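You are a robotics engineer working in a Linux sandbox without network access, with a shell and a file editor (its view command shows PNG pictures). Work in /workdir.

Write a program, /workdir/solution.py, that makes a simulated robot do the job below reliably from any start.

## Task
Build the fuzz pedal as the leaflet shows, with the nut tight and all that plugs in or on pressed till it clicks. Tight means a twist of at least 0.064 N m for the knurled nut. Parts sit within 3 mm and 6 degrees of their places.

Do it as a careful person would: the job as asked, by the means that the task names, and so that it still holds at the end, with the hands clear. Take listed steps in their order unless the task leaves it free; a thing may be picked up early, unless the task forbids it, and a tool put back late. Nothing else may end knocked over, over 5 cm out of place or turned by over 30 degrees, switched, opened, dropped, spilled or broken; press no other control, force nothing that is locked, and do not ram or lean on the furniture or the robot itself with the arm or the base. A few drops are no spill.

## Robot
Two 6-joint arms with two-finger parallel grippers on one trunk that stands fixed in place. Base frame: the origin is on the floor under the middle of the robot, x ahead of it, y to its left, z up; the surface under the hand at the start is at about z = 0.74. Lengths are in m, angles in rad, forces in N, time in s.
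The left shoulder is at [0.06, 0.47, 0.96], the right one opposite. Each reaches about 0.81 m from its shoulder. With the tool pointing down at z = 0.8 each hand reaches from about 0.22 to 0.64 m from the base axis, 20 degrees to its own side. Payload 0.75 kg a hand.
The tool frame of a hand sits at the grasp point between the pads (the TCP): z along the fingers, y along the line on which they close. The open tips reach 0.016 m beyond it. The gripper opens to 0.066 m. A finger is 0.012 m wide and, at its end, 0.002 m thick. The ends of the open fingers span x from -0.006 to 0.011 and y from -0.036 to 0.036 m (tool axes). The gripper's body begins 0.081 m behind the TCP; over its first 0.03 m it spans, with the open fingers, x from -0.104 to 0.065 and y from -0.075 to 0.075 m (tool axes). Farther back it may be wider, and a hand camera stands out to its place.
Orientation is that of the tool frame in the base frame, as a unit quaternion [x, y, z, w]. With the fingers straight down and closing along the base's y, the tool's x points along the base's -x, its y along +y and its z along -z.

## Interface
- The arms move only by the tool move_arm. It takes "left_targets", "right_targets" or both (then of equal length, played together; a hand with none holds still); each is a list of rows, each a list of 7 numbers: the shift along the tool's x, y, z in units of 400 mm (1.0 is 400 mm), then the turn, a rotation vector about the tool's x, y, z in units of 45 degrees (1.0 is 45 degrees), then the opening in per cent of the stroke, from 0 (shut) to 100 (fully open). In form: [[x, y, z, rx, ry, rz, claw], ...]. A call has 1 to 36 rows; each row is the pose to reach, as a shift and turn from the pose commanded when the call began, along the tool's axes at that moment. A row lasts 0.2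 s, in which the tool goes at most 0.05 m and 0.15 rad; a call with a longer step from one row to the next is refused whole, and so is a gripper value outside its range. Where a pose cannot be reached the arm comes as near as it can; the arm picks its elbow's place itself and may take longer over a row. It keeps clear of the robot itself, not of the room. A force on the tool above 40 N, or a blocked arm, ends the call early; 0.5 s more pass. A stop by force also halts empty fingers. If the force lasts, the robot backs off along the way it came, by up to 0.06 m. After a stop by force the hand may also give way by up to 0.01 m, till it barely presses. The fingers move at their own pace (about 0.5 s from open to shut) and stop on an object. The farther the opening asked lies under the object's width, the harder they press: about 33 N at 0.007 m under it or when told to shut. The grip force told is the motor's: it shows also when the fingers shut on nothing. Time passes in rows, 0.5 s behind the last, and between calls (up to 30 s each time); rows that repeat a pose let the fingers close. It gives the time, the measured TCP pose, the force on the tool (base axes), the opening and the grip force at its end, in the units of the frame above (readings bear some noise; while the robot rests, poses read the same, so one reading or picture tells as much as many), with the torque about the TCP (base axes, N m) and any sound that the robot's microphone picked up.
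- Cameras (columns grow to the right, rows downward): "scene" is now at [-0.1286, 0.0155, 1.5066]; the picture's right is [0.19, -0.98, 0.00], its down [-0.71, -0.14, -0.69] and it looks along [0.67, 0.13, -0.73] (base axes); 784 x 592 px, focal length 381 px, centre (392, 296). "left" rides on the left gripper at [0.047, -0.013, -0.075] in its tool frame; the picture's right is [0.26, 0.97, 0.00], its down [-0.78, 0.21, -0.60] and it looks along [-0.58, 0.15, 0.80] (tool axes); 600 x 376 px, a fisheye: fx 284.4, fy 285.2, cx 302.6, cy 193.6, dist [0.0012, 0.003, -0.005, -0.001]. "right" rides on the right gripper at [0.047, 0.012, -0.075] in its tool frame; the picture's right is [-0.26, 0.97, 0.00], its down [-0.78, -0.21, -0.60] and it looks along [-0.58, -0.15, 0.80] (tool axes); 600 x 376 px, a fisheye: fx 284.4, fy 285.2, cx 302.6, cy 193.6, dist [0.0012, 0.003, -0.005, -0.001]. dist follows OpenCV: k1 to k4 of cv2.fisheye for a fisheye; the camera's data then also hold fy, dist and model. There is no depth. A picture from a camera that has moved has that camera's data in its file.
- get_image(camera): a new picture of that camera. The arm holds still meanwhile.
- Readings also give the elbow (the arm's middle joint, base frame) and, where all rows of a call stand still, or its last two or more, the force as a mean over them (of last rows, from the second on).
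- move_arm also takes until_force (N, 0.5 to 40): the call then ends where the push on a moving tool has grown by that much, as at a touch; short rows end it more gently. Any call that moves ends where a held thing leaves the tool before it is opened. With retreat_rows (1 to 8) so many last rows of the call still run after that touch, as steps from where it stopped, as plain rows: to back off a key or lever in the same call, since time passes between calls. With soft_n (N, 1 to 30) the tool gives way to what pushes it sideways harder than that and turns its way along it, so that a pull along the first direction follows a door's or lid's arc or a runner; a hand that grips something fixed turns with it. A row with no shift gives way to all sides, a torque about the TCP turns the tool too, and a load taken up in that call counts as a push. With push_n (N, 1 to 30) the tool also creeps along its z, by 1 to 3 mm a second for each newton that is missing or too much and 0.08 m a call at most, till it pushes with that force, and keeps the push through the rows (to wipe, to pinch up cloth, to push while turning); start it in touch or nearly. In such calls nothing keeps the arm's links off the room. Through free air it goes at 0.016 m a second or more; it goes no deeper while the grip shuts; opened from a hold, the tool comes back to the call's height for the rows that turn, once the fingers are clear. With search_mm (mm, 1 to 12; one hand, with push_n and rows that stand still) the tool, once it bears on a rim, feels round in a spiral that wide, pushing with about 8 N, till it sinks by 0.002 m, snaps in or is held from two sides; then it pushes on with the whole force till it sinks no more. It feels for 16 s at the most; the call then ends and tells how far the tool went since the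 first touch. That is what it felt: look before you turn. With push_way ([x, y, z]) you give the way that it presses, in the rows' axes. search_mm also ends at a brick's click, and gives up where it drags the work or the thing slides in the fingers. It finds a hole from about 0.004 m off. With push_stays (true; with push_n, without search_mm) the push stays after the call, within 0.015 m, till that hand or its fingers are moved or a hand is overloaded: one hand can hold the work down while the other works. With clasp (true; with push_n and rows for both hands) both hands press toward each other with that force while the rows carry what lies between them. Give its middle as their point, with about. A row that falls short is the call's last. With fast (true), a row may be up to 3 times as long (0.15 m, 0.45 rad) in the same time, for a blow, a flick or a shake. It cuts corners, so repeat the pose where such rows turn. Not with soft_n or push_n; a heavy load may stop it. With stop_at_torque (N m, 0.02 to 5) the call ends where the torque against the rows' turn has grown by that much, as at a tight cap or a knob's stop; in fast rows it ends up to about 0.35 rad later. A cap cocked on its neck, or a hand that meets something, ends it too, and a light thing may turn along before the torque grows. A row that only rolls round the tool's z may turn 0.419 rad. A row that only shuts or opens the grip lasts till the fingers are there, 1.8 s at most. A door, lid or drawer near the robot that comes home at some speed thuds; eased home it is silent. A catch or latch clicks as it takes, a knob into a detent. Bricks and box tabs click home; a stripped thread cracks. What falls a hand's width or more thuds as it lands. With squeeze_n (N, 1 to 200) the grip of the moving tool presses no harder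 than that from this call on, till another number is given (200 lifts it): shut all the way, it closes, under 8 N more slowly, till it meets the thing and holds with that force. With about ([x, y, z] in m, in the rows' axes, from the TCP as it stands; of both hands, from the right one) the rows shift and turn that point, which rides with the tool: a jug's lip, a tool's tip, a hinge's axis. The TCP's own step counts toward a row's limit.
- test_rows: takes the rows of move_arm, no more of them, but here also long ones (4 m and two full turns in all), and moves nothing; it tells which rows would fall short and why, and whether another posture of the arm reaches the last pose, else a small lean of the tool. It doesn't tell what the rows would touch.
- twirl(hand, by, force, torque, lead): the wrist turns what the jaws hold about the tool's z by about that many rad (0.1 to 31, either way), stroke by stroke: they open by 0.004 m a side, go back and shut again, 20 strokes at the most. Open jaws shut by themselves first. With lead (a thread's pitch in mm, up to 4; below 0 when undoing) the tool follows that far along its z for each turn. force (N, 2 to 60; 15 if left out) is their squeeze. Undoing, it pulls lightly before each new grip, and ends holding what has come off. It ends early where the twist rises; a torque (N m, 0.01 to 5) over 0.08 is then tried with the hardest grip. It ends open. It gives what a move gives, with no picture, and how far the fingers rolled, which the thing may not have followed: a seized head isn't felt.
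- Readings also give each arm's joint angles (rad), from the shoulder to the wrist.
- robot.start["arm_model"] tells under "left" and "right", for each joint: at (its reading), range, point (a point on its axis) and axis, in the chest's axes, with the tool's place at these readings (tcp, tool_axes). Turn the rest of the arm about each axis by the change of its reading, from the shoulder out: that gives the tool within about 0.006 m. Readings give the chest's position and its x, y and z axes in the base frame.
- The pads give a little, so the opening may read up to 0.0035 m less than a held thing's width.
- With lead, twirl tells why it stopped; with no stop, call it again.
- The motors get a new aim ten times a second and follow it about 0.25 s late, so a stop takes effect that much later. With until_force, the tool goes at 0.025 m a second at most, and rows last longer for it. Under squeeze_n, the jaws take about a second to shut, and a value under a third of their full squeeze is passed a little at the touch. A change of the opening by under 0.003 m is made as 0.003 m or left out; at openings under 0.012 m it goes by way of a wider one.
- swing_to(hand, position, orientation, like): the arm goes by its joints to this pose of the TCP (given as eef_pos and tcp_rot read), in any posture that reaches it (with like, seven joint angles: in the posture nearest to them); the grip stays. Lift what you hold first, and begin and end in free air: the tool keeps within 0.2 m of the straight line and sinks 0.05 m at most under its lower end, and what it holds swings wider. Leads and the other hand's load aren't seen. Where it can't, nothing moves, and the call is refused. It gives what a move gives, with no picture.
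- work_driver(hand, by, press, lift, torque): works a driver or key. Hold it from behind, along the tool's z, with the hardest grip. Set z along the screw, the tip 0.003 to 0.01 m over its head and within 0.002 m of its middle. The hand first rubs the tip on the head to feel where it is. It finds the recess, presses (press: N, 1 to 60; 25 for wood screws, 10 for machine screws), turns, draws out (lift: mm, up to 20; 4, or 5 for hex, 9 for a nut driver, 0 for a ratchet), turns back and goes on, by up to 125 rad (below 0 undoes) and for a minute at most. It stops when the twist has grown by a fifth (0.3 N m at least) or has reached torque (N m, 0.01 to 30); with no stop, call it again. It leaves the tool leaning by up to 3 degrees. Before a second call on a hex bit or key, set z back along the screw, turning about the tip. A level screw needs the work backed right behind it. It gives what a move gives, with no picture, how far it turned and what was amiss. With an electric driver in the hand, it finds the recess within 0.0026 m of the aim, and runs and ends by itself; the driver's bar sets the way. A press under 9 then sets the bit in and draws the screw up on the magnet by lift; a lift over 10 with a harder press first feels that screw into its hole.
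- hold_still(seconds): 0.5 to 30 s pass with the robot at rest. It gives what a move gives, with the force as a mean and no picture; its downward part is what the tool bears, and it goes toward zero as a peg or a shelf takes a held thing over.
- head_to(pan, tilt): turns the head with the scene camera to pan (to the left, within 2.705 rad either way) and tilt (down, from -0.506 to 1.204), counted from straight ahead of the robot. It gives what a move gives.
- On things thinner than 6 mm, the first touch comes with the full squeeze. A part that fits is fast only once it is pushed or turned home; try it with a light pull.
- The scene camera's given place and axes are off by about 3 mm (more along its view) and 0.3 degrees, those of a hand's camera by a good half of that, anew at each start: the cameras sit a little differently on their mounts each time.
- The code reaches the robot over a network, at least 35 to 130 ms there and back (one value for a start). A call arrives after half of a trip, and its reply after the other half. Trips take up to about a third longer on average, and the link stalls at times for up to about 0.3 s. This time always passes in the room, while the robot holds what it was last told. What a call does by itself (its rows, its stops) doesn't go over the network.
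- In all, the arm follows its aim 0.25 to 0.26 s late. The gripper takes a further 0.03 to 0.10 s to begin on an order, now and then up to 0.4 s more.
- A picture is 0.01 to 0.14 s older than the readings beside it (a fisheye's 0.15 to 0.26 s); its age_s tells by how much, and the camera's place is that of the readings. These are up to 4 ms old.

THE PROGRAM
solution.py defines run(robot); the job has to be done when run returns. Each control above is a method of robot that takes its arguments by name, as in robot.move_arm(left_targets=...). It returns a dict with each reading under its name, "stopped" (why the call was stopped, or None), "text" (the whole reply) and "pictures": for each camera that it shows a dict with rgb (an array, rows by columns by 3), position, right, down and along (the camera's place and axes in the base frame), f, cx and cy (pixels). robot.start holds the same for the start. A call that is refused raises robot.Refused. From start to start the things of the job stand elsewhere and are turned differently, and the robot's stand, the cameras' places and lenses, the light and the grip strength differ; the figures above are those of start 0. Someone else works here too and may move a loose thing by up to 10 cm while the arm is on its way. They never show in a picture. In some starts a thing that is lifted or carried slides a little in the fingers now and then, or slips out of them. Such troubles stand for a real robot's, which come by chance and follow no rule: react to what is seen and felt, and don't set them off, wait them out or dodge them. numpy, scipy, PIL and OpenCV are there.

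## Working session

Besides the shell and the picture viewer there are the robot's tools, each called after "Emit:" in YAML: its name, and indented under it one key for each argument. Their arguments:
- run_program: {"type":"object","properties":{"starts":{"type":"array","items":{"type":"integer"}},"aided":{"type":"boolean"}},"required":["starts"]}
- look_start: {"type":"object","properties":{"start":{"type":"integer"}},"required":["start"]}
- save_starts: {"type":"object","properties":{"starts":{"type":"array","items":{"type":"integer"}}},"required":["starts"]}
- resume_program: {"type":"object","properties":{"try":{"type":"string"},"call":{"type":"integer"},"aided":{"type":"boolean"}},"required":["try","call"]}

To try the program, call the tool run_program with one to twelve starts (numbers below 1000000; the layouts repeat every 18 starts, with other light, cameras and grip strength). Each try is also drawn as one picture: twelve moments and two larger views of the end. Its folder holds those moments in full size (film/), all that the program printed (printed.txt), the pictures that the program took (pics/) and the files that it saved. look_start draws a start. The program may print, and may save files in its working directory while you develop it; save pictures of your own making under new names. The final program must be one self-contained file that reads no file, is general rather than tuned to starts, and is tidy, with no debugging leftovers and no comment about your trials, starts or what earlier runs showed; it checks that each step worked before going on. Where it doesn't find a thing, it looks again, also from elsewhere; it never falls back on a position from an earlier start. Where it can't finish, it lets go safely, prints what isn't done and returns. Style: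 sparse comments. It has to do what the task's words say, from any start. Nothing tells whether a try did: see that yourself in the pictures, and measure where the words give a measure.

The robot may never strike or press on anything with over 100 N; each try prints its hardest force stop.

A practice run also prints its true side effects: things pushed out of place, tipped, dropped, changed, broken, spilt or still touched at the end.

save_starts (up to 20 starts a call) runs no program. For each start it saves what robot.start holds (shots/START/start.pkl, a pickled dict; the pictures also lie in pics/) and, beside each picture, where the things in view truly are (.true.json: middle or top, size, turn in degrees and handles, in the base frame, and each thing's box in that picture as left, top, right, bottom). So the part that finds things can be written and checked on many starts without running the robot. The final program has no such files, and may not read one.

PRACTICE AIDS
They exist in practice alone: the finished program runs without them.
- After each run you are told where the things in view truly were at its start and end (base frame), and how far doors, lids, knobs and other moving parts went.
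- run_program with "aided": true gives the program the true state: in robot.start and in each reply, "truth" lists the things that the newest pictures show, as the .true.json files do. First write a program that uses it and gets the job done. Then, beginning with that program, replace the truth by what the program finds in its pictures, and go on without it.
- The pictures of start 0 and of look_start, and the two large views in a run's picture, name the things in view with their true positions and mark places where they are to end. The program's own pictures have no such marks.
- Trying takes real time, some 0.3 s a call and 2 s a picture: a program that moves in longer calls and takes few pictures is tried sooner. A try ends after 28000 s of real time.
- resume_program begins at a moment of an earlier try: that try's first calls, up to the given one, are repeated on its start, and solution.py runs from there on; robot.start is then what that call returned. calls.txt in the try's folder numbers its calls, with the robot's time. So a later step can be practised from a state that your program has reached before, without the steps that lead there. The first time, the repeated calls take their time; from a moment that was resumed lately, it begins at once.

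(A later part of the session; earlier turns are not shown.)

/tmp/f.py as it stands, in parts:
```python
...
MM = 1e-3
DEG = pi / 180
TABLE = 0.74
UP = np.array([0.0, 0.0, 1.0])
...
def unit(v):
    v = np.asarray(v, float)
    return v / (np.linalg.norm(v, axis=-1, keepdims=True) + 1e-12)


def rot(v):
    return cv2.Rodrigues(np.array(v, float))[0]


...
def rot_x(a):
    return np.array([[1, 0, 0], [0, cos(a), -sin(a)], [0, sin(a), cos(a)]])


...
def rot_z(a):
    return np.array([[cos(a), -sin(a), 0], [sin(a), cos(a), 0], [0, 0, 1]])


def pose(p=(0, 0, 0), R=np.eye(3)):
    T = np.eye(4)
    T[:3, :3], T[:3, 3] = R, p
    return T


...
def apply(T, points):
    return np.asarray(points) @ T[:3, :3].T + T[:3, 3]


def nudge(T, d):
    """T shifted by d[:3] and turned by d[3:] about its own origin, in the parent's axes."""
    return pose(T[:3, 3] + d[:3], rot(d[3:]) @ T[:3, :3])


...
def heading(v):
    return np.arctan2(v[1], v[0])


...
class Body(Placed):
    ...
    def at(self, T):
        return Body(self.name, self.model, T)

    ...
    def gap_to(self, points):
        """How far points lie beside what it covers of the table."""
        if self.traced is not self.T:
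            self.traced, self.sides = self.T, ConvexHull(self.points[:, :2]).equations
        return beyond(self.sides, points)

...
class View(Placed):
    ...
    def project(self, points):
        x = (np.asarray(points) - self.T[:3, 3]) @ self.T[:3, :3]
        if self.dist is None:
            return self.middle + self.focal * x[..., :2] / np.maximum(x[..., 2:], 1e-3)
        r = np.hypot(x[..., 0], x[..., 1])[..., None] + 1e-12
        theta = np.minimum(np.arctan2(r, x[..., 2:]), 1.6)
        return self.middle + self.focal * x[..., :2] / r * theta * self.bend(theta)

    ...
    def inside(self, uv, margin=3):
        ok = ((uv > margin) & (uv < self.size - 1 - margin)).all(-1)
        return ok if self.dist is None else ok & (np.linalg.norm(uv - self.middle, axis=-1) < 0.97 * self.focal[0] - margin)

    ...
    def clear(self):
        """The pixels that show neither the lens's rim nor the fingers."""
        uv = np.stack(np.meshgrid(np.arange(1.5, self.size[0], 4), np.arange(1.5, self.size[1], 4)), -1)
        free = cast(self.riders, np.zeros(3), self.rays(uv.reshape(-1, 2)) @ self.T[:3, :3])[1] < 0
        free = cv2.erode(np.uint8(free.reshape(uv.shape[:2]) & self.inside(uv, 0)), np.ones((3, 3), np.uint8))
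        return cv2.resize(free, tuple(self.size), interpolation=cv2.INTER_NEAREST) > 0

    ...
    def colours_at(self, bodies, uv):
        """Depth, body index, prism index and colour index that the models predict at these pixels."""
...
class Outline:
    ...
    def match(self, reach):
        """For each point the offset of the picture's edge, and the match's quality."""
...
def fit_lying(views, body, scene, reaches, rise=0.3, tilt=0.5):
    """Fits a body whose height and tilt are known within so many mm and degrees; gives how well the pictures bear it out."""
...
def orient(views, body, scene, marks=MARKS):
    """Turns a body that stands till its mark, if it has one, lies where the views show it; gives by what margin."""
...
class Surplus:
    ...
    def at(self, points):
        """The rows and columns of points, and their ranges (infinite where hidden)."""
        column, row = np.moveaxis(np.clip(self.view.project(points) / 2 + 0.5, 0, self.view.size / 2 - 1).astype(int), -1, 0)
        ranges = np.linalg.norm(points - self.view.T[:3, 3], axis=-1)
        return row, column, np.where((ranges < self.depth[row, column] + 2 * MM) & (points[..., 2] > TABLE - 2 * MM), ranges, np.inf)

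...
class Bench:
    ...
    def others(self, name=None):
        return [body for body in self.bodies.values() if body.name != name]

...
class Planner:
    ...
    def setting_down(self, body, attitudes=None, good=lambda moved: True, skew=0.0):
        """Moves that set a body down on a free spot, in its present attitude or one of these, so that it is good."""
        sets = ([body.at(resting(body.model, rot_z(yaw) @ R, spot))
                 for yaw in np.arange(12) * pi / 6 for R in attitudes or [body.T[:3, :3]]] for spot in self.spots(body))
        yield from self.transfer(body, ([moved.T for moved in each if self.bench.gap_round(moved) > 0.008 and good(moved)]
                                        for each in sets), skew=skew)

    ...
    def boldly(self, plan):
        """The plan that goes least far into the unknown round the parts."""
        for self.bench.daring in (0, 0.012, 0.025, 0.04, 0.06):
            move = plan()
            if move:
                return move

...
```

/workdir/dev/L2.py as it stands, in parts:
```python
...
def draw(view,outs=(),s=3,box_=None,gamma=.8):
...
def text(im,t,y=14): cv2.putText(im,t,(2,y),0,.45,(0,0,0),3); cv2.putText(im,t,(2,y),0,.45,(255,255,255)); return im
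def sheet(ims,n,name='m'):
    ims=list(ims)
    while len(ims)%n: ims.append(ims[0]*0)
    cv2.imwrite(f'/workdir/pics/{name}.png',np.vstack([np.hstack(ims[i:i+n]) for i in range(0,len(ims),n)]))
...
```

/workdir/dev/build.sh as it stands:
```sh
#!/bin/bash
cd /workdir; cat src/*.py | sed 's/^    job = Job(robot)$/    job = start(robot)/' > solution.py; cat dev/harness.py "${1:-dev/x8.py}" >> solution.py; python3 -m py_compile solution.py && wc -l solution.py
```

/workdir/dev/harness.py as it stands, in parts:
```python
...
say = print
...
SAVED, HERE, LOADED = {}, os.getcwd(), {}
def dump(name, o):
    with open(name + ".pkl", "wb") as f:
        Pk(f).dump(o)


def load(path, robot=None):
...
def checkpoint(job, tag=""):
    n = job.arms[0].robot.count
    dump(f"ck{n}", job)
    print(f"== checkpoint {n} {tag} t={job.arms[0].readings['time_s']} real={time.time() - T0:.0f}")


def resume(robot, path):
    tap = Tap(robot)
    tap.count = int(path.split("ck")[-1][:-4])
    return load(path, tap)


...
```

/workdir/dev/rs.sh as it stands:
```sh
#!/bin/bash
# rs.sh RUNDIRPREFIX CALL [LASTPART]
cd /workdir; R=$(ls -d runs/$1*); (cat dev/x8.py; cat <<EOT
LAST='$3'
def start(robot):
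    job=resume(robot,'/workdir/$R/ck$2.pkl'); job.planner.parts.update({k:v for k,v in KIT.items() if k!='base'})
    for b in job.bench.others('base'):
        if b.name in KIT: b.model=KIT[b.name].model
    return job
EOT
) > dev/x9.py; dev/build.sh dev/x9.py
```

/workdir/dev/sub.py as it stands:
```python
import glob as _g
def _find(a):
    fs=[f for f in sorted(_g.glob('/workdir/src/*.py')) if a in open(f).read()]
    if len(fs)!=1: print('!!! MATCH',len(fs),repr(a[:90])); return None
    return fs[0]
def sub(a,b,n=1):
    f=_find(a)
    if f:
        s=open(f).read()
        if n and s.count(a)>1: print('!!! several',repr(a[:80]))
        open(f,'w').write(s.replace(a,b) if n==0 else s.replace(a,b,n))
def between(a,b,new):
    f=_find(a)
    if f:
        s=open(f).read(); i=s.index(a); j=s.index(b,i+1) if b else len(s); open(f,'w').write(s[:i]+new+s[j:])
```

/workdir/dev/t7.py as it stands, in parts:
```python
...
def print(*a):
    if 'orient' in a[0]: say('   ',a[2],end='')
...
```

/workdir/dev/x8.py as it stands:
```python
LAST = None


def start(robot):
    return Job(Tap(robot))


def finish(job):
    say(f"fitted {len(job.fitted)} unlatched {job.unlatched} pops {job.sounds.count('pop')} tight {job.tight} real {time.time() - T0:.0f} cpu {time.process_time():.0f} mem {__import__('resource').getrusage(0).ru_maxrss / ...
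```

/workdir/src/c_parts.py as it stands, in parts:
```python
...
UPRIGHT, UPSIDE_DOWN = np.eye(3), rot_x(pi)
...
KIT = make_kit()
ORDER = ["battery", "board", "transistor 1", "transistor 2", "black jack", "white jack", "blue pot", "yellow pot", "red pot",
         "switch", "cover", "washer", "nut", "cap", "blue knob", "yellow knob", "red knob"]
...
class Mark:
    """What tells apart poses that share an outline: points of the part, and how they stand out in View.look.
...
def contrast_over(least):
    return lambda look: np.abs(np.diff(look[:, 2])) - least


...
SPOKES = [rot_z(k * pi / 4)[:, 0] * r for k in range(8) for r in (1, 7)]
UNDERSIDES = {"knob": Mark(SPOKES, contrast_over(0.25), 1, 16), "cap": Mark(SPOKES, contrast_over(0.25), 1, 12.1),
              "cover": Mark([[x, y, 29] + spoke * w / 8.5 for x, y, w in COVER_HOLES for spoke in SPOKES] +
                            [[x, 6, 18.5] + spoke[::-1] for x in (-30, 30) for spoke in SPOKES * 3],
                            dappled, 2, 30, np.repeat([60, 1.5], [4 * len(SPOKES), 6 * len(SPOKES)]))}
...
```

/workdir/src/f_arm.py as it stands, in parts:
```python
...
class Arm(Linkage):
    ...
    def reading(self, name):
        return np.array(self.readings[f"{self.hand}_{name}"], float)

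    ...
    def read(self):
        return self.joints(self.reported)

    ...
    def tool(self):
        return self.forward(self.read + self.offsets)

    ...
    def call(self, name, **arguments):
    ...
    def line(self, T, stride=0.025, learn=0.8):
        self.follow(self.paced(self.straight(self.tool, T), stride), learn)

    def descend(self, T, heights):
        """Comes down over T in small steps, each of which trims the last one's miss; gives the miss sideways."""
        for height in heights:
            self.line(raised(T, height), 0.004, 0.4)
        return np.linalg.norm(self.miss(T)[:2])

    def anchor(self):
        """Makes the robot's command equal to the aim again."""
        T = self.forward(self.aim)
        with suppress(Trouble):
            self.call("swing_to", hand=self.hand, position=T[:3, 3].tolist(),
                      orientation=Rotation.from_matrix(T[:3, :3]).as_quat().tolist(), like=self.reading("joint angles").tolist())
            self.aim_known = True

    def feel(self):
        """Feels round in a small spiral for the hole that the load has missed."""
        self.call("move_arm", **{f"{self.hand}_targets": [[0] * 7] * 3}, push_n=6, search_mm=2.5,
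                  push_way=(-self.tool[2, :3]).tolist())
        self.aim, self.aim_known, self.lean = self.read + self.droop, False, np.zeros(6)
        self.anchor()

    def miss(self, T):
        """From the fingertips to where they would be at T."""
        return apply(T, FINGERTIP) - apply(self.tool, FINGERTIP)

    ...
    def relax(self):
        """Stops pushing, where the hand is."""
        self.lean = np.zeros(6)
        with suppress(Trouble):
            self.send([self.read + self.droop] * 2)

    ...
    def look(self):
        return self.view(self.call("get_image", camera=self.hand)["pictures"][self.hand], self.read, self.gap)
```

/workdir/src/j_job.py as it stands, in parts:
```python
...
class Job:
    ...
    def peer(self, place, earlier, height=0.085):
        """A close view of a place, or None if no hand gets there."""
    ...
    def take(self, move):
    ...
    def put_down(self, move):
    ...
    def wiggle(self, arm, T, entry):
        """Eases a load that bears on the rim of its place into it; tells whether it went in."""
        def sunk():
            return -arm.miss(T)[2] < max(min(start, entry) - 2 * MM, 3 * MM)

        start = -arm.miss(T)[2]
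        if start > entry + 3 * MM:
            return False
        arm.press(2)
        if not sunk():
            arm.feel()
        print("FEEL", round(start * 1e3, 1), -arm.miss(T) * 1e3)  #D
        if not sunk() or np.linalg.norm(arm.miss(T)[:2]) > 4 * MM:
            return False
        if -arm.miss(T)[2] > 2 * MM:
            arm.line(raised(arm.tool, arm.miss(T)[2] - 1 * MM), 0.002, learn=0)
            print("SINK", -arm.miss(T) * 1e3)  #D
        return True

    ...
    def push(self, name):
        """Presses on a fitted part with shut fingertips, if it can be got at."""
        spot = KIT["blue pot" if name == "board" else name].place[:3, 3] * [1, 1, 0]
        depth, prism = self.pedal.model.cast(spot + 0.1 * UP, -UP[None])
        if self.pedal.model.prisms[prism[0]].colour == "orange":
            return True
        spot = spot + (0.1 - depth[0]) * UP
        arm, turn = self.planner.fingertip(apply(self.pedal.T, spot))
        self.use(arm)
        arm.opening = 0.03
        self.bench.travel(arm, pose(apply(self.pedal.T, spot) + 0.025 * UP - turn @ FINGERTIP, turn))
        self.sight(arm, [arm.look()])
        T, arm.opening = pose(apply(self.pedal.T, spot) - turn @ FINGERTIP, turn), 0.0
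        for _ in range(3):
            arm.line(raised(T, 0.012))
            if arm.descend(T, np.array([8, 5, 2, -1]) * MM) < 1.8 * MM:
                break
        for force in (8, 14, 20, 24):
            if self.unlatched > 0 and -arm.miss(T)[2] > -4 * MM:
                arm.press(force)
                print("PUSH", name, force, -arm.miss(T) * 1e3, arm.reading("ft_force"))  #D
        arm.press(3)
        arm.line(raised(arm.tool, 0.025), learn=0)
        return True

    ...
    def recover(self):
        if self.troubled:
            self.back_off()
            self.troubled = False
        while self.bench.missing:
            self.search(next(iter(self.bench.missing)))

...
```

View /workdir/pics/m.png

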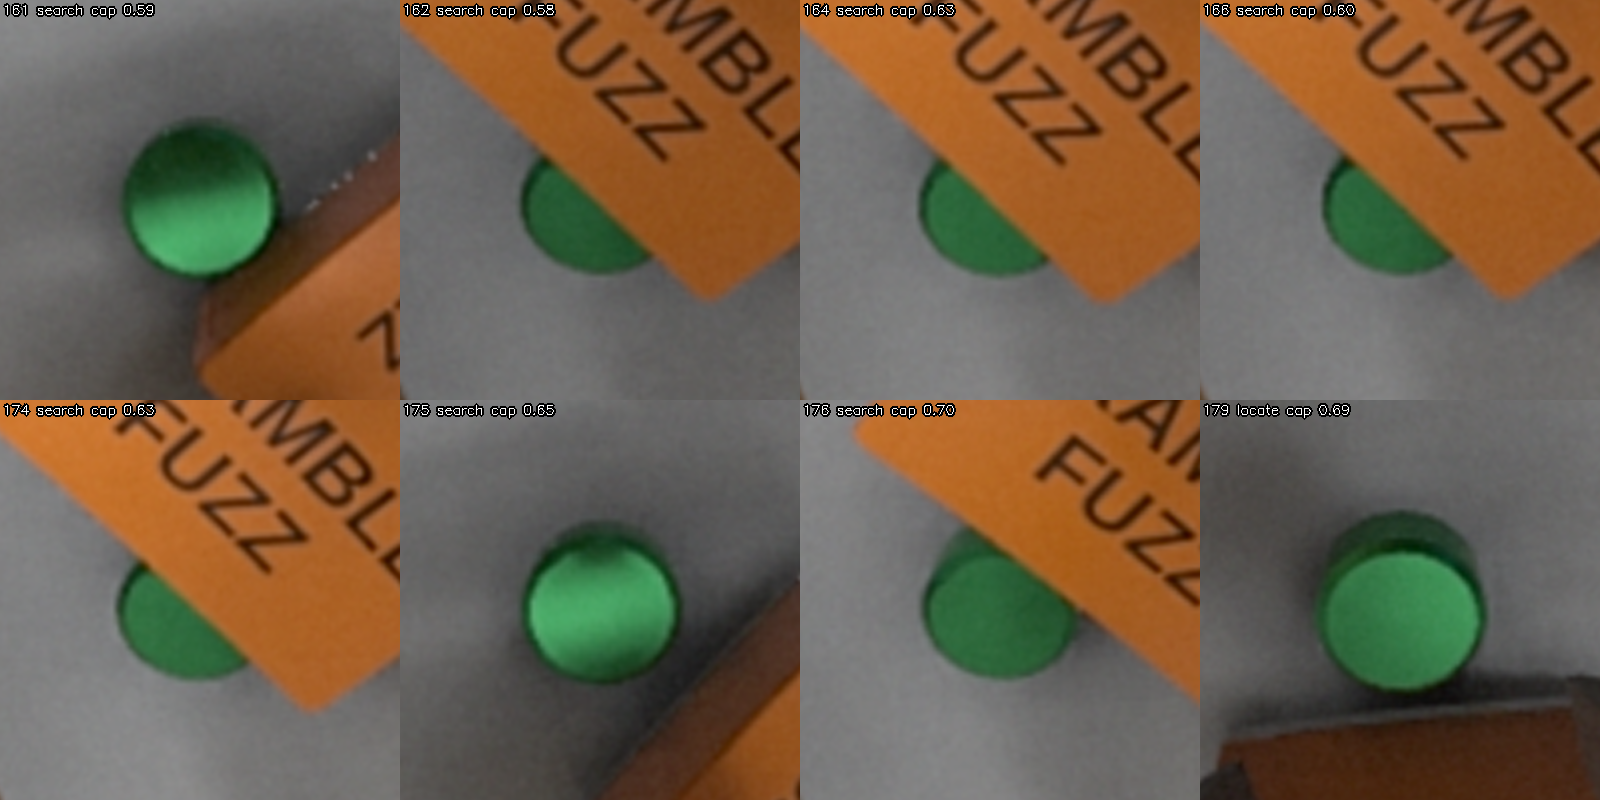

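```bash
cd /workdir && grep -c BAFFLED runs/0[5-7]*/log.txt | grep -v ":0"; python3 - <<'EOF'
import glob,re
for f in sorted(glob.glob('/workdir/runs/0[5-7]*/log.txt')):
    L=open(f).read().split('\n')
    last=None; out=[]; trouble=''
    for i,l in enumerate(L):
        if l.startswith('Trouble'): trouble=l[13:90]
        m=re.match(r'\s+orient (cap|\w+ knob) \[(.*)\]',l)
        if m:
            up=next((x for x in L[i:i+4] if x.strip().startswith('up ')),'')
            v=[float(x) for x in m.group(2).split()]
            if len(v)==2: out.append(f"{m.group(1)[:3]} {v[0]+v[1]:+.2f}{'D' if up and float(re.findall(r'-?[0-9.]+',up)[2])<0 else 'U'}")
    if out: print(f[14:-8],trouble[:60],'|',' '.join(out[:14]))
EOF
cat dev/bm.py | head -40
```

```text
runs/058_start63/log.txt:20
runs/058_start64/log.txt:6
runs/058_start68/log.txt:4
runs/058_start71/log.txt:4
runs/075_start178/log.txt:8
057_start52 fitting the yellow knob: injected drop | yel -0.16U yel -0.17U
058_start60 fitting the cap: injected drop | cap +0.08D cap -0.07U
058_start63 fitting the cover: injected drop | red -0.07U red +0.01D
058_start64 fitting the red knob: injected drop | red +0.06D red -0.07U red -0.06U
058_start65 fitting the red knob: the red knob cannot be brought to its  | cap -0.00U cap +0.03D cap -0.03U cap -0.08U cap -0.10U blu -0.07U blu -0.05U yel -0.14U yel -0.17U red -0.09U red -0.08U
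058_start67 fitting the blue knob: injected drop | cap -0.18U cap -0.20U blu -0.14U blu -0.07U
058_start68 fitting the cap: injected drop | cap -0.17U cap -0.17U
058_start69 fitting the red knob: injected drop | red +0.07D red +0.04D cap -0.14U cap -0.12U red +1.04D red +0.76D red -0.02U red -0.11U red -0.03U red -0.06U red -0.01U red -0.05U red -0.07U red -0.08U
059_start73 fitting the red knob: the red knob is not where it was | red -0.03U red -0.12U
059_start75 placing the base: stopped in row 20 (right hand): the held t | blu +0.01D blu -0.06U
061_start94 fitting the red knob: the red knob does not go home | cap -0.22U cap -0.21U yel -0.16U yel -0.09U yel -0.17U yel -0.14U red -0.11U red -0.09U
066_start115 fitting the cap: the cap does not go home | cap +0.06D cap -0.07U
066_start118 fitting the blue knob: the blue knob is not where it was | blu -0.10U blu -0.05U
067_start108 fitting the cap: the cap is not where it was | cap -0.01U cap -0.11U
068_start138 fitting the yellow knob: the yellow knob sits badly in the f | yel -0.12U yel -0.15U
068_start139 fitting the blue knob: the blue knob sits badly in the finge | blu -0.12U blu -0.13U
073_start162 fitting the red knob: the red knob needs another grasp | cap +0.02D cap -0.14U
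073_start171 fitting the cap: the cap is not where it was | cap -0.19U cap -0.17U
075_start176 fitting the red knob: the red knob does not go home | red -0.12U red -0.11U
075_start178 tightening the nut: stopped in row 11 (right hand): the held | cap +0.17D cap +0.02D cap +0.13D cap +0.02D cap +0.14D cap -0.01U cap +0.12D cap -0.03U cap +0.16D cap -0.04U cap +0.15D cap +0.01D cap +0.12D cap -0.01U
075_start180 fitting the red knob: the red knob is not where it was | red -0.05U red -0.07U
exec(open('/workdir/dev/tplan.py').read().split("if __name__")[0])
for n in map(int,sys.argv[1:]):
    B,P=layout(n); out=[]; t0=time.time()
    for i in range(6):
        m=P.workplace()[1]
        if not m: out.append('stays'); break
        a=m.arm; b=m.body; d=offset(m.goal,b.T)
        qs=np.linspace(a.joints(raised(b.T@m.grasp,.02)),a.joints(raised(m.goal@m.grasp,.02)),30)
        over=[]; 
        for q in qs:
            L=b.at(a.forward(q)@inv(m.grasp)); pts=apply(L.T,L.model.lattice)
            over+=[o.name for o in B.others(b.name) if o.gap_to(pts).min()<0.005]
        out.append(f"{b.name} {desc(m)} {np.linalg.norm(d[:2])*1e3:.0f}mm {d[5]/DEG:.0f}deg over {sorted(set(over))}"); B.bodies[b.name]=settled(b.at(m.goal))
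        if b.name=="base": break
    print(n,P.builder.hand,f'{time.time()-t0:.0f}s',*out,flush=True)
```

```bash
cd /workdir && grep -n "checkpoint" runs/075_start182/log.txt | head -3; grep -n "def look" -B2 -A14 src/d_vision.py; (cat dev/x8.py; cat <<'EOT'
def start(robot):
    job=resume(robot,'/workdir/runs/075_start182/ck59.pkl'); job.planner.parts.update({k:v for k,v in KIT.items() if k!='base'})
    P=job.planner; P.builder=job.arms[0]
    def shots(name,tag):
        body=job.bench.bodies[name]; views=[]
        for k in range(5):
            views.append(job.peer(body.centre*[1,1,0]+TABLE*UP, views))
        dump(f'under_{tag}',(views,body,job.bench.others(name)))
    def flip(name):
        shots(name,name[:3]+'_up')
        for k in range(8):
            job.recover()
            body=job.bench.bodies[name]
            say(name,k,body.T[2,:3],body.centre)
            if body.T[2,2]<-0.9: break
            if body.T[2,2]>0.9: att=[rot_x(pi/2),rot_x(-pi/2)]
            else: att=[rot(unit(np.cross(body.T[:3,2],-UP))*pi/2)@body.T[:3,:3]]
            move=P.boldly(lambda: next(P.setting_down(body,att),None))
            if not move:
                move=P.boldly(lambda: next(P.setting_down(body,good=lambda m: np.linalg.norm(m.centre-body.centre)>0.05),None))
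            try:
                job.take(move); job.put_down(move)
            except Trouble as t:
                say(t); job.troubled=True
        shots(name,name[:3]+'_down')
    def build():
        flip('cap'); flip('yellow knob')
        checkpoint(job,'flipped')
    job.build=build
    return job
EOT
) > dev/x9.py; dev/build.sh dev/x9.py
```

```text
5:== checkpoint 59 survey t=100.0 real=300
15:== checkpoint 74 arranged t=162.6 real=343
45:== checkpoint 103 battery t=199.3 real=370
93-
94-    @cached_property
95:    def look(self):
96-        """Per pixel: two colour ratios, brightness against the table nearby, and roughness."""
97-        look = tint(cv2.GaussianBlur(np.float32(self.raw), (0, 0), 0.6) * self.balance)
98-        level = look[::4, ::4, 2]
99-        grey = np.float32(self.clear[::4, ::4] & (np.hypot(look[::4, ::4, 0], look[::4, ::4, 1]) < 0.2))
100-        weight, spread = grey, 0.022 * self.focal[0] / max(self.T[2, 3] - TABLE, 0.12) / 4
101-        for _ in range(3):
102-            table = (cv2.GaussianBlur(level * weight, (0, 0), spread) + 5e-3) / (cv2.GaussianBlur(weight, (0, 0), spread) + 1e-3)
103-            weight = grey / (1 + ((level - table) / 0.15) ** 4)
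104-        level = look[..., 2].copy()
105-        look[..., 2] -= cv2.resize(table, tuple(self.size))
106-        return np.dstack([look, cv2.GaussianBlur(np.abs(level - cv2.GaussianBlur(level, (0, 0), 2)), (0, 0), 0.8)])
107-
108-    def colours_at(self, bodies, uv):
109-        """Depth, body index, prism index and colour index that the models predict at these pixels."""
2721 solution.py
```

Emit:
resume_program:
  try: "runs/075_start182"
  call: 59

```text
start 182: the program ran to its end; ended at 449 s after 148 calls; force stops 0; side effects: none; picture: runs/076_start182/film.png
truly, at the start (base frame, m): pedal base middle [0.41, 0.088, 0.75], turned -97.0 degrees; pedal cover middle [0.442, 0.002, 0.755], turned -90.0 degrees; switch washer middle [0.517, -0.076, 0.754], turned -85.0 degrees; circuit board middle [0.442, 0.218, 0.756], turned -90.0 degrees; pedal battery middle [0.295, 0.263, 0.748], turned 41.0 degrees; transistor middle [0.481, 0.151, 0.745], turned 4.0 degrees; white jack socket middle [0.522, 0.165, 0.747], turned 28.0 degrees; black jack socket middle [0.561, 0.289, 0.747], turned 143.0 degrees; red potentiometer middle [0.53, 0.108, 0.748], turned 93.0 degrees; yellow potentiometer middle [0.333, 0.191, 0.748], turned -122.0 degrees; blue potentiometer middle [0.575, 0.236, 0.748], turned 140.0 degrees; foot switch middle [0.273, 0.123, 0.748], turned -126.0 degrees; knurled nut middle [0.572, 0.168, 0.744], turned 102.0 degrees; red knob middle [0.399, -0.09, 0.748], turned -148.0 degrees; yellow knob middle [0.584, -0.048, 0.748], turned 79.0 degrees; blue knob middle [0.358, -0.141, 0.748], turned -2.0 degrees
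truly, at the end (base frame, m): pedal base middle [0.41, 0.088, 0.75], turned -97.0 degrees; pedal cover middle [0.445, 0.001, 0.755], turned -90.0 degrees; switch washer middle [0.517, -0.076, 0.754], turned -85.0 degrees; circuit board middle [0.442, 0.218, 0.756], turned -90.0 degrees; pedal battery middle [0.295, 0.263, 0.748], turned 41.0 degrees; transistor middle [0.481, 0.151, 0.745], turned 4.0 degrees; white jack socket middle [0.522, 0.165, 0.747], turned 28.0 degrees; black jack socket middle [0.561, 0.289, 0.747], turned 143.0 degrees; red potentiometer middle [0.53, 0.108, 0.748], turned 93.0 degrees; yellow potentiometer middle [0.333, 0.191, 0.748], turned -122.0 degrees; blue potentiometer middle [0.575, 0.236, 0.748], turned 139.0 degrees; foot switch middle [0.273, 0.123, 0.748], turned -126.0 degrees; knurled nut middle [0.572, 0.168, 0.744], turned 102.0 degrees; red knob middle [0.399, -0.09, 0.748], turned -148.0 degrees; yellow knob middle [0.325, 0.012, 0.748], turned 128.0 degrees; blue knob middle [0.358, -0.141, 0.748], turned -2.0 degrees
cap 0 [-0. -0.  1.] [0.61 0.13 0.75]
cap 1 [-1.    0.    0.02] [0.54 0.23 0.75]
cap 2 [-1.    0.    0.02] [0.5  0.3  0.75]
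cap 3 [ 0.  0. -1.] [0.51 0.3  0.75]
yellow knob 0 [-0. -0.  1.] [ 0.59 -0.04  0.75]
yellow knob 1 [ 0. -0.  1.] [0.33 0.01 0.75]
yellow knob 2 [-1.    0.   -0.06] [0.32 0.02 0.75]
yellow knob 3 [-0. -0. -1.] [0.33 0.01 0.75]
Not done Can't get local object 'start.<locals>.build'
fitted 0 unlatched 0 pops 0 tight False real 189 cpu 21 mem 239
```

```bash
cd /workdir && cat > dev/u1.py <<'EOF'
exec(open('/workdir/dev/L2.py').read()); exec(open('/workdir/dev/harness.py').read())
ims=[]
for tag in ('cap_up','cap_down','yel_up','yel_down'):
    views,body,scene=load(f'/workdir/runs/076_start182/under_{tag}.pkl')
    fit_lying(views,body,scene,(6,4,2.5,1.5))
    for v in views:
        ims.append(text(draw(v,[],4,(v.project(body.centre),300,300)),tag))
        b=body.at(body.T); orient([v],b,scene,UNDERSIDES)
sheet(ims,5)
EOF
python3 dev/u1.py; tail -3 runs/076_start182/calls.txt
```

```text
      orient cap [-0.   -0.17]
      orient cap [-0.   -0.14]
      orient cap [-0.   -0.21]
      orient cap [-0.   -0.18]
      orient cap [-0.   -0.17]
      orient cap [-0.06 -0.  ]
      orient cap [ 0.19 -0.  ]
      orient cap [-0.04 -0.  ]
      orient cap [-0.06 -0.  ]
      orient cap [ 0.28 -0.  ]
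      orient yellow knob [-0.   -0.09]
      orient yellow knob [-0.   -0.13]
      orient yellow knob [-0.   -0.15]
      orient yellow knob [-0.   -0.16]
      orient yellow knob [-0.   -0.07]
      orient yellow knob [ 0.85 -0.  ]
      orient yellow knob [ 1.13 -0.  ]
      orient yellow knob [ 0.48 -0.  ]
      orient yellow knob [ 1.36 -0.  ]
      orient yellow knob [ 0.78 -0.  ]
205 444.4 s move_arm
206 444.6 s get_image
207 449.2 s move_arm
```

View /workdir/pics/m.png

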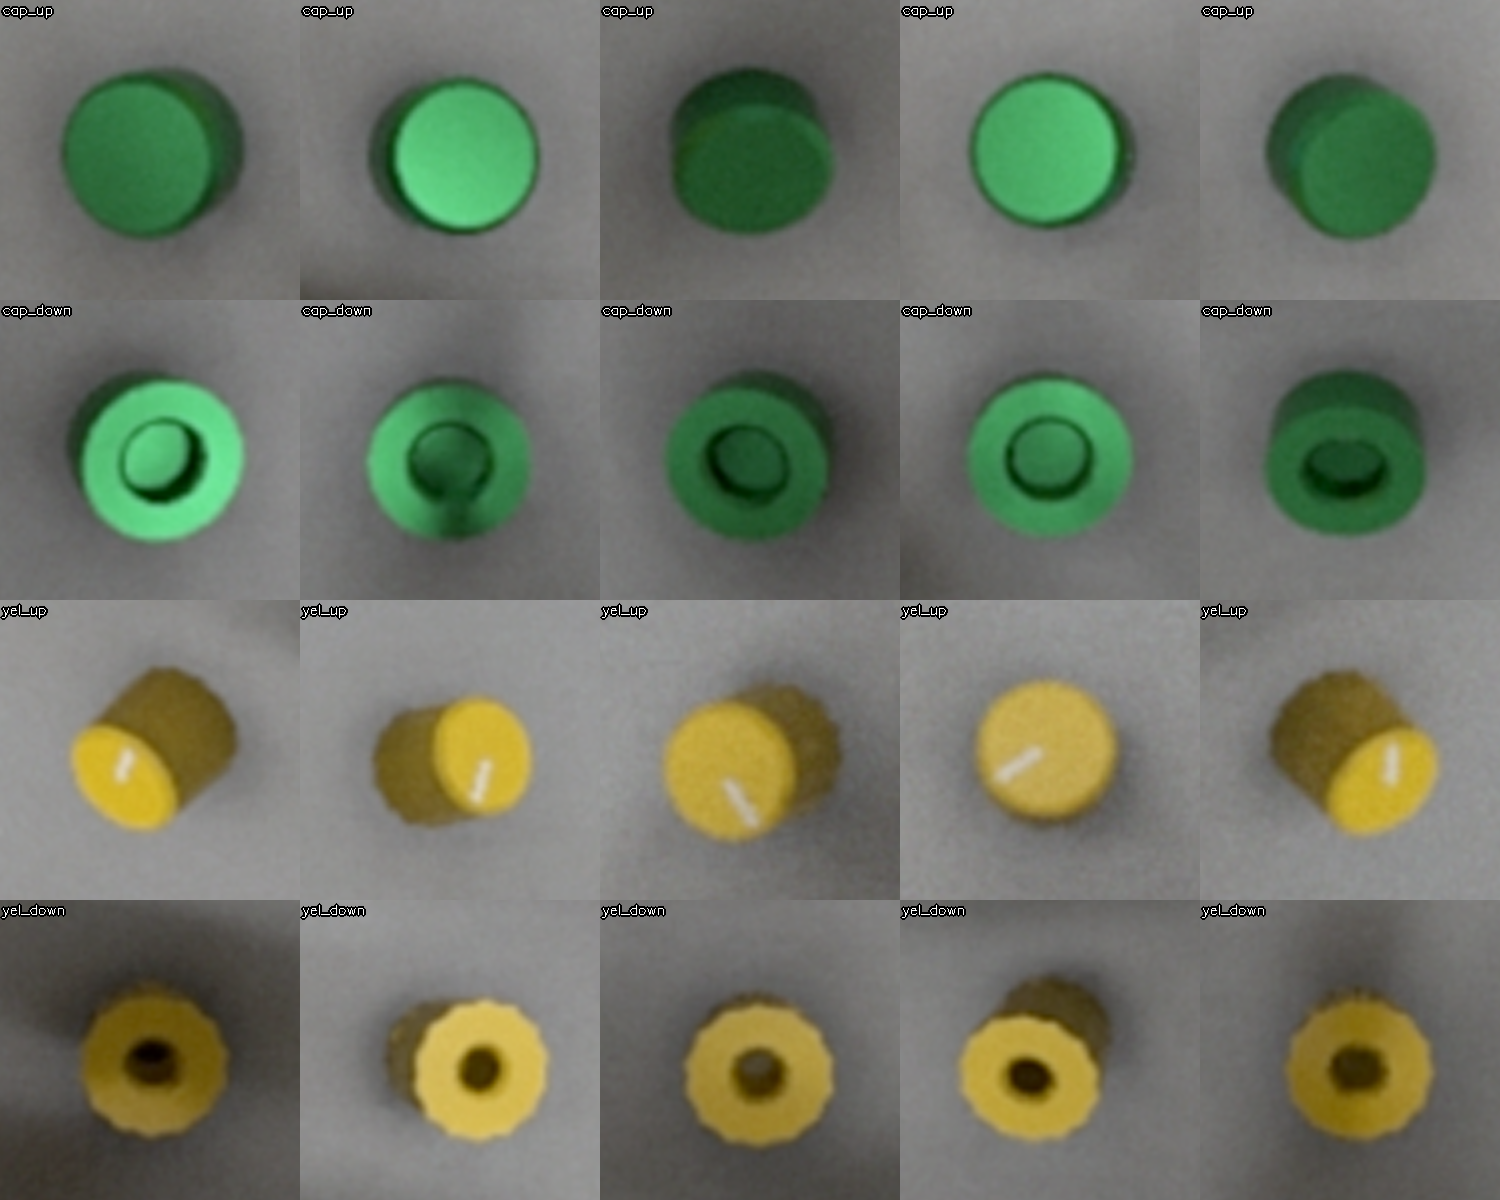

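```bash
cd /workdir && cat > dev/u2.py <<'EOF'
exec(open('/workdir/dev/L2.py').read()); exec(open('/workdir/dev/harness.py').read())
import re
def meas(v,body,scene):
    name=body.name; h=12.1 if name=='cap' else 16
    T=body.T if body.T[2,2]<0 else body.T@pose([0,0,h*MM],UPSIDE_DOWN)
    out=[]
    def samp(P):
        w=apply(T,np.array(P)*MM); uv=v.project(w)
        depth=v.colours_at([body.at(T)]+scene,uv)[0]
        shown=v.inside(uv)&(depth>np.linalg.norm(w-v.T[:3,3],axis=1)-1.5*MM)
        return cv2.remap(v.look,np.float32(uv[None,shown]),None,cv2.INTER_LINEAR)[0] if shown.any() else np.full((2,4),np.nan)
    r=(4,5) if name=='cap' else (2.5,3.5)
    ring=samp([rot_z(k*pi/8)[:,0]*x for k in range(16) for x in r])
    sp=samp(SPOKES)
    return f"{ring[:,3].mean():.3f}/{np.median(ring[:,3]):.3f}/{np.abs(np.diff(sp[:,2])).mean():.2f}"
for tag in ('cap_up','cap_down','yel_up','yel_down'):
    views,body,scene=load(f'/workdir/runs/076_start182/under_{tag}.pkl')
    fit_lying(views,body,scene,(6,4,2.5,1.5))
    print(tag,*[meas(v,body,scene) for v in views])
for d in sorted(glob.glob('/workdir/runs/0[5-7]*_start*')):
    if not os.path.exists(d+'/log.txt'): continue
    out=[]
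    for l in open(d+'/log.txt'):
        m=re.match(r'\s+note (\d+) (search|locate) (cap|\w+ knob) score ([\d.]+)',l)
        if m and float(m.group(4))>.4 and (m.group(2)=='search' or m.group(3)=='cap' and d[14:17] in('073','075')):
            try: tag,v,b,scene,score=load(f'{d}/note{m.group(1)}.pkl')
            except Exception as e: continue
            if abs(b[0].T[2,2])>.9: out.append(m.group(3)[:3]+' '+meas(v,b[0],scene))
    if out: print(d[14:],*out)
EOF
python3 dev/u2.py 2>&1 | cut -c1-330
```

```text
cap_up 0.009/0.009/0.07 0.006/0.006/0.10 0.016/0.015/0.02 0.006/0.006/0.06 0.012/0.011/0.07
cap_down 0.311/0.246/0.18 0.148/0.149/0.46 0.174/0.135/0.21 0.200/0.196/0.18 0.133/0.127/0.55
yel_up 0.058/0.052/0.16 0.033/0.019/0.11 0.026/0.014/0.09 0.019/0.008/0.08 0.051/0.048/0.18
yel_down 0.147/0.127/1.16 0.188/0.166/1.45 0.175/0.152/0.76 0.204/0.197/1.71 0.153/0.148/1.08
052_start8 cap 0.020/0.009/0.04 cap 0.003/0.003/0.03
053_start29 cap 0.032/0.030/0.36 cap 0.005/0.005/0.07 red 0.068/0.027/0.12 red 0.064/0.021/0.17
054_start43 blu 0.054/0.020/0.22 blu 0.051/0.011/0.15
054_start45 blu 0.058/0.021/0.15 blu 0.054/0.016/0.15
054_start47 blu 0.039/0.010/0.17 blu 0.048/0.024/0.23
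057_start52 yel 0.027/0.019/0.08 yel 0.022/0.010/0.09
058_start60 cap 0.013/0.011/0.33 cap 0.005/0.004/0.03
058_start63 red 0.035/0.011/0.17 red 0.068/0.052/0.39
058_start64 red 0.056/0.046/0.31 red 0.049/0.011/0.18 red 0.049/0.014/0.21
058_start65 cap 0.008/0.008/0.25 cap 0.015/0.015/0.31 cap 0.008/0.005/0.10 cap 0.036/0.011/0.06 cap 0.006/0.004/0.09 blu 0.059/0.020/0.18 blu 0.058/0.019/0.21 yel 0.041/0.023/0.10 yel 0.027/0.006/0.05 red 0.071/0.030/0.16 red 0.057/0.014/0.14
058_start67 cap 0.004/0.004/0.06 cap 0.008/0.007/0.02 blu 0.043/0.006/0.10 blu 0.064/0.023/0.24
058_start68 cap 0.008/0.008/0.06 cap 0.013/0.012/0.08
058_start69 red 0.056/0.024/0.32 red 0.071/0.025/0.28 cap 0.006/0.005/0.10 cap 0.009/0.008/0.15 red 0.156/0.137/1.36 red 0.165/0.109/0.63 red 0.074/0.024/0.23 red 0.075/0.029/0.09 red 0.049/0.012/0.15 red 0.058/0.021/0.27 red 0.057/0.011/0.21 red 0.041/0.009/0.12 red 0.075/0.021/0.17 red 0.065/0.022/0.17
059_start73 red 0.060/0.029/0.22 red 0.034/0.005/0.13
059_start75 blu 0.109/0.122/0.31 blu 0.036/0.009/0.16
061_start94 cap 0.018/0.016/0.02 cap 0.014/0.015/0.05 yel 0.021/0.009/0.08 yel 0.027/0.013/0.23 yel 0.019/0.007/0.07 yel 0.027/0.012/0.14 red 0.041/0.013/0.13 red 0.051/0.017/0.19
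066_start115 cap 0.017/0.015/0.32 cap 0.008/0.008/0.05
066_start118 blu 0.078/0.059/0.14 blu 0.044/0.009/0.18
067_start108 cap 0.016/0.015/0.24 cap 0.004/0.003/0.05
068_start138 yel 0.038/0.015/0.12 yel 0.030/0.011/0.05
068_start139 blu 0.034/0.010/0.13 blu 0.061/0.017/0.12
073_start162 cap 0.033/0.014/0.28 cap 0.021/0.020/0.07 cap 0.011/0.010/0.07
073_start163 cap 0.018/0.018/0.29
073_start164 cap 0.004/0.004/0.05 cap 0.027/0.027/0.18
073_start165 cap 0.028/0.027/0.21
073_start166 cap 0.019/0.016/0.28
073_start167 cap 0.015/0.013/0.03
073_start168 cap 0.019/0.016/0.37 cap 0.026/0.020/0.45
073_start169 cap 0.017/0.015/0.17
073_start170 cap 0.018/0.017/0.09
073_start171 cap 0.005/0.005/0.04 cap 0.005/0.004/0.11 cap 0.005/0.005/0.07
073_start172 cap 0.009/0.008/0.05
073_start173 cap 0.024/0.023/0.05 cap 0.015/0.014/0.13
075_start174 cap 0.005/0.005/0.06
075_start175 cap 0.013/0.012/0.14
075_start176 cap 0.012/0.011/0.21 red 0.046/0.010/0.12 red 0.048/0.015/0.17
075_start177 cap 0.019/0.016/0.23
075_start178 cap 0.024/0.024/0.44 cap 0.040/0.022/0.07 cap 0.027/0.023/0.39 cap 0.032/0.017/0.08 cap 0.032/0.026/0.40 cap 0.036/0.024/0.05 cap 0.025/0.021/0.38 cap 0.033/0.015/0.09 cap 0.028/0.026/0.42 cap 0.038/0.042/0.04 cap 0.028/0.021/0.41 cap 0.035/0.018/0.05 cap 0.029/0.022/0.37 cap 0.032/0.015/0.05 cap 0.016/0.016/0.36 ca
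075_start179 cap 0.036/0.035/0.25
075_start180 cap 0.013/0.012/0.06 red 0.046/0.018/0.19 red 0.047/0.011/0.16
075_start181 cap 0.012/0.011/0.15
075_start182 cap 0.004/0.003/0.05 cap 0.026/0.025/0.22
075_start183 cap 0.012/0.010/0.20
075_start184 cap 0.022/0.024/0.31
075_start185 cap 0.016/0.015/0.05
076_start182 cap 0.107/0.073/0.35 cap 0.308/0.323/0.16 yel 0.045/0.044/0.27 yel 0.141/0.114/1.01 yel 0.179/0.152/1.26
```

```bash
cd /workdir && cat > dev/p1.py <<'EOF'
exec(open('/workdir/dev/sub.py').read())
sub('''UNDERSIDES = {"knob": Mark(SPOKES, contrast_over(0.25), 1, 16), "cap": Mark(SPOKES, contrast_over(0.25), 1, 12.1),
''','''UNDERSIDES = {"knob": Mark(SPOKES, contrast_over(0.5), 1, 16),
              "cap": Mark([rot_z(k * pi / 8)[:, 0] * r for k in range(16) for r in (4, 5)], lambda look: look[:, 3] - 0.07, 1, 12.1),
''')
EOF
python3 dev/p1.py; python3 dev/u1.py; cat > dev/u3.py <<'EOF'
exec(open('/workdir/dev/L2.py').read()); exec(open('/workdir/dev/harness.py').read())
import re
for d in sorted(glob.glob('/workdir/runs/07[35]_start*')):
    ck={m.group(2):m.group(1) for m in re.finditer(r'== checkpoint (\d+) (.*) t=',open(d+'/log.txt').read())}
    out=[]
    for tag in ('arranged','cover','nut'):
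        job=load(f'{d}/ck{ck[tag]}.pkl'); ped=job.pedal
        g={b.name:ped.gap_to(b.points).min()*1e3 for b in job.bench.others('base') if b.name in ORDER[ORDER.index('washer'):] and b.name not in('nut','washer')}
        n=min(g,key=g.get); out.append(f'{tag} {n} {g[n]:.0f} ped {ped.T[:2,3]*1e3} {heading(ped.T[:,0])/DEG:.0f}')
    print(d[14:],*out,sep=' | ')
    LOADED.clear(); SAVED.clear()
EOF
python3 dev/u3.py
```

```text
      orient cap [-0.   -0.06]
      orient cap [-0.   -0.06]
      orient cap [-0.   -0.05]
      orient cap [-0.   -0.06]
      orient cap [-0.   -0.06]
      orient cap [ 0.23 -0.  ]
      orient cap [ 0.08 -0.  ]
      orient cap [ 0.1 -0. ]
      orient cap [ 0.13 -0.  ]
      orient cap [ 0.06 -0.  ]
      orient yellow knob [-0.   -0.32]
      orient yellow knob [-0.   -0.36]
      orient yellow knob [-0.   -0.38]
      orient yellow knob [-0.   -0.39]
      orient yellow knob [-0.  -0.3]
      orient yellow knob [ 0.62 -0.  ]
      orient yellow knob [ 0.9 -0. ]
      orient yellow knob [ 0.25 -0.  ]
      orient yellow knob [ 1.13 -0.  ]
      orient yellow knob [ 0.54 -0.  ]
073_start162 | arranged blue knob 144 ped [340.91  57.59] 165 | cover blue knob 159 ped [338.95  59.57] 164 | nut blue knob 166 ped [338.92  66.  ] 165
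073_start163 | arranged blue knob 26 ped [364.49 -66.92] -90 | cover blue knob 25 ped [367.56 -66.59] -89 | nut blue knob 25 ped [363.12 -66.47] -89
073_start164 | arranged red knob 71 ped [325.71  59.32] -15 | cover red knob 72 ped [326.61  59.6 ] -16 | nut red knob 86 ped [321.97  60.11] -19
073_start165 | arranged blue knob 11 ped [308.17  62.3 ] -180 | cover blue knob 15 ped [305.03  65.84] 180 | nut blue knob 18 ped [304.07  69.98] 179
073_start166 | arranged yellow knob 198 ped [325.14  46.16] 165 | cover blue knob 232 ped [326.33  46.22] 166 | nut yellow knob 194 ped [326.75  47.  ] 164
073_start167 | arranged yellow knob 94 ped [355.77  73.68] -135 | cover red knob 85 ped [358.31  73.37] -136 | nut red knob 88 ped [354.86  76.2 ] -136
073_start168 | arranged blue knob 51 ped [371.21 103.64] -150 | cover blue knob 47 ped [368.83 104.18] -152 | nut blue knob 46 ped [367.94 105.4 ] -152
073_start169 | arranged cap 156 ped [324.74 -28.91] -180 | cover cap 156 ped [323.81 -29.45] 179 | nut red knob 170 ped [320.62 -32.55] 180
073_start170 | arranged cap 177 ped [308.81  29.53] 0 | cover cap 173 ped [311.93  29.35] -1 | nut cap 202 ped [312.49  31.33] -3
073_start171 | arranged red knob 65 ped [369.76 -59.74] 75 | cover red knob 67 ped [370.26 -60.05] 77 | nut red knob 42 ped [368.9 -72.4] 65
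073_start172 | arranged red knob 28 ped [355.84 -44.45] -135 | cover red knob 28 ped [356.99 -46.93] -137 | nut red knob 31 ped [352.37 -40.03] -139
073_start173 | arranged yellow knob 121 ped [384.73  90.86] 90 | cover yellow knob 118 ped [385.38  89.71] 92 | nut yellow knob 128 ped [381.6  97.9] 88
075_start174 | arranged red knob 113 ped [340.6  -75.24] 180 | cover red knob 110 ped [337.81 -78.22] 179 | nut red knob 109 ped [337.5  -79.12] 179
075_start175 | arranged blue knob 27 ped [ 394.99 -127.1 ] -90 | cover blue knob 26 ped [ 396.76 -125.09] -89 | nut blue knob 28 ped [ 393.32 -125.87] -89
075_start176 | arranged cap 117 ped [357.62 -44.33] -90 | cover cap 116 ped [354.97 -42.7 ] -89 | nut cap 105 ped [348.76 -48.47] -85
075_start177 | arranged red knob 27 ped [309.47 -89.96] 0 | cover blue knob 28 ped [308.14 -88.13] 1 | nut red knob 29 ped [307.21 -91.6 ] -2
075_start178 | arranged cap 18 ped [355.72 -88.93] -60 | cover cap 19 ped [356.02 -88.96] -59 | nut cap 2 ped [342.5  -98.39] -62
075_start179 | arranged blue knob 20 ped [339.35 -74.22] -30 | cover blue knob 17 ped [335.02 -74.18] -29 | nut blue knob 17 ped [333.34 -76.93] -29
075_start180 | arranged blue knob 149 ped [355.72  44.85] -180 | cover blue knob 149 ped [353.66  45.04] 180 | nut blue knob 154 ped [354.68  50.4 ] 179
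075_start181 | arranged blue knob 26 ped [364.82 -66.81] -90 | cover blue knob 63 ped [379.06 -20.42] -83 | nut blue knob 61 ped [371.64 -23.58] -83
075_start182 | arranged red knob 72 ped [324.71  59.08] -15 | cover red knob 72 ped [326.1   60.35] -16 | nut red knob 86 ped [321.06  62.6 ] -20
075_start183 | arranged blue knob 9 ped [311.89  60.45] 180 | cover blue knob 15 ped [308.01  65.35] 178 | nut blue knob 20 ped [305.19  70.63] 179
075_start184 | arranged yellow knob 199 ped [325.52  47.39] 165 | cover yellow knob 233 ped [325.78  48.28] 164 | nut yellow knob 207 ped [321.93  51.69] 167
075_start185 | arranged red knob 88 ped [357.18  74.95] -135 | cover red knob 89 ped [356.56  76.97] -136 | nut red knob 91 ped [353.89  80.98] -137
```

```bash
cd /workdir && cat > dev/p1.py <<'EOF'
exec(open('/workdir/dev/sub.py').read())
between('''    def feel(self):''','''    def miss(self, T):''','''    def bear_down(self, shifts, force, **options):
        """Shifts the hand while the robot itself keeps it pressing down."""
        R = self.tool[:3, :3]
        rows = [[*(R.T @ shift / 0.4).tolist(), 0, 0, 0, 0] for shift in shifts]
        self.call("move_arm", **{f"{self.hand}_targets": rows}, push_n=force, push_way=(-R[2]).tolist(), **options)
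        self.aim, self.aim_known, self.lean = self.read + self.droop, False, np.zeros(6)
        self.anchor()

''')
sub('''            arm.feel()
''','''            arm.bear_down(np.zeros((3, 3)), 6, search_mm=2.5)
''')
sub('''            arm.descend(T, np.array([8, 5, 2, -1]) * MM)
            arm.line(nudge(T, np.r_[way - 3 * MM * UP, 0, 0, 0]), 0.006, learn=0)
            print("DRAG", way * 1e3, -arm.miss(T) * 1e3, arm.reading("ft_force"))  #D
            arm.relax()
''','''            arm.descend(T, np.array([8, 5, 2]) * MM)
            arm.bear_down(np.outer(np.linspace(-1, 1, 20).clip(0), way), 2)
            print("DRAG", way * 1e3, -arm.miss(T) * 1e3, arm.reading("ft_force"))  #D
''')
EOF
python3 dev/p1.py; dev/rs.sh 075_start178 836 cap
```

```text
2698 solution.py
```

Emit:
resume_program:
  try: "runs/075_start178"
  call: 836

```text
start 178: the program ran to its end; ended at 1689 s after 69 calls; force stops 0; side effects: none; picture: runs/077_start178/film.png
truly, at the start (base frame, m): pedal base middle [0.442, -0.09, 0.75], turned -90.0 degrees; pedal cover middle [0.44, -0.18, 0.755], turned -81.0 degrees; switch washer middle [0.491, -0.258, 0.754], turned -85.0 degrees; circuit board middle [0.433, 0.014, 0.756], turned -110.0 degrees; pedal battery middle [0.279, -0.038, 0.748], turned 138.0 degrees; transistor middle [0.475, 0.175, 0.745], turned -37.0 degrees; transistor middle [0.534, 0.142, 0.745], turned 10.0 degrees; white jack socket middle [0.319, 0.076, 0.747], turned 12.0 degrees; black jack socket middle [0.371, 0.168, 0.747], turned 139.0 degrees; red potentiometer middle [0.562, -0.042, 0.748], turned 34.0 degrees; yellow potentiometer middle [0.426, 0.105, 0.748], turned 38.0 degrees; blue potentiometer middle [0.558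, 0.034, 0.748], turned -69.0 degrees; foot switch middle [0.567, 0.222, 0.748], turned -1.0 degrees; knurled nut middle [0.371, -0.267, 0.744], turned -155.0 degrees; red knob middle [0.499, -0.323, 0.748], turned 142.0 degrees; yellow knob middle [0.549, -0.151, 0.748], turned -51.0 degrees
truly, at the end (base frame, m): pedal base middle [0.345, -0.1, 0.75], turned -58.0 degrees; pedal cover middle [0.345, -0.1, 0.76], turned -58.0 degrees; switch washer middle [0.326, -0.112, 0.776], turned -59.0 degrees; circuit board middle [0.358, -0.092, 0.757], turned -58.0 degrees; pedal battery middle [0.298, -0.129, 0.757], turned -58.0 degrees; transistor middle [0.336, -0.127, 0.763], turned 121.0 degrees; transistor middle [0.316, -0.096, 0.763], turned -150.0 degrees; white jack socket middle [0.341, -0.083, 0.764], turned -58.0 degrees; black jack socket middle [0.358, -0.111, 0.764], turned -59.0 degrees; red potentiometer middle [0.383, -0.06, 0.773], turned -149.0 degrees; yellow potentiometer middle [0.398, -0.083, 0.773], turned 32.0 degrees; blue potentiometer middle [0.37, -0.084, 0.773], turned -148.0 degrees; foot switch middle [0.326, -0.112, 0.777], turned 32.0 degrees; knurled nut middle [0.326, -0.112, 0.782], turned 16.0 degrees; red knob middle [0.499, -0.323, 0.748], turned 142.0 degrees; yellow knob middle [0.549, -0.151, 0.748], turned -51.0 degrees
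fitted 14 unlatched 0 pops 0 tight True real 1127 cpu 368 mem 213
```

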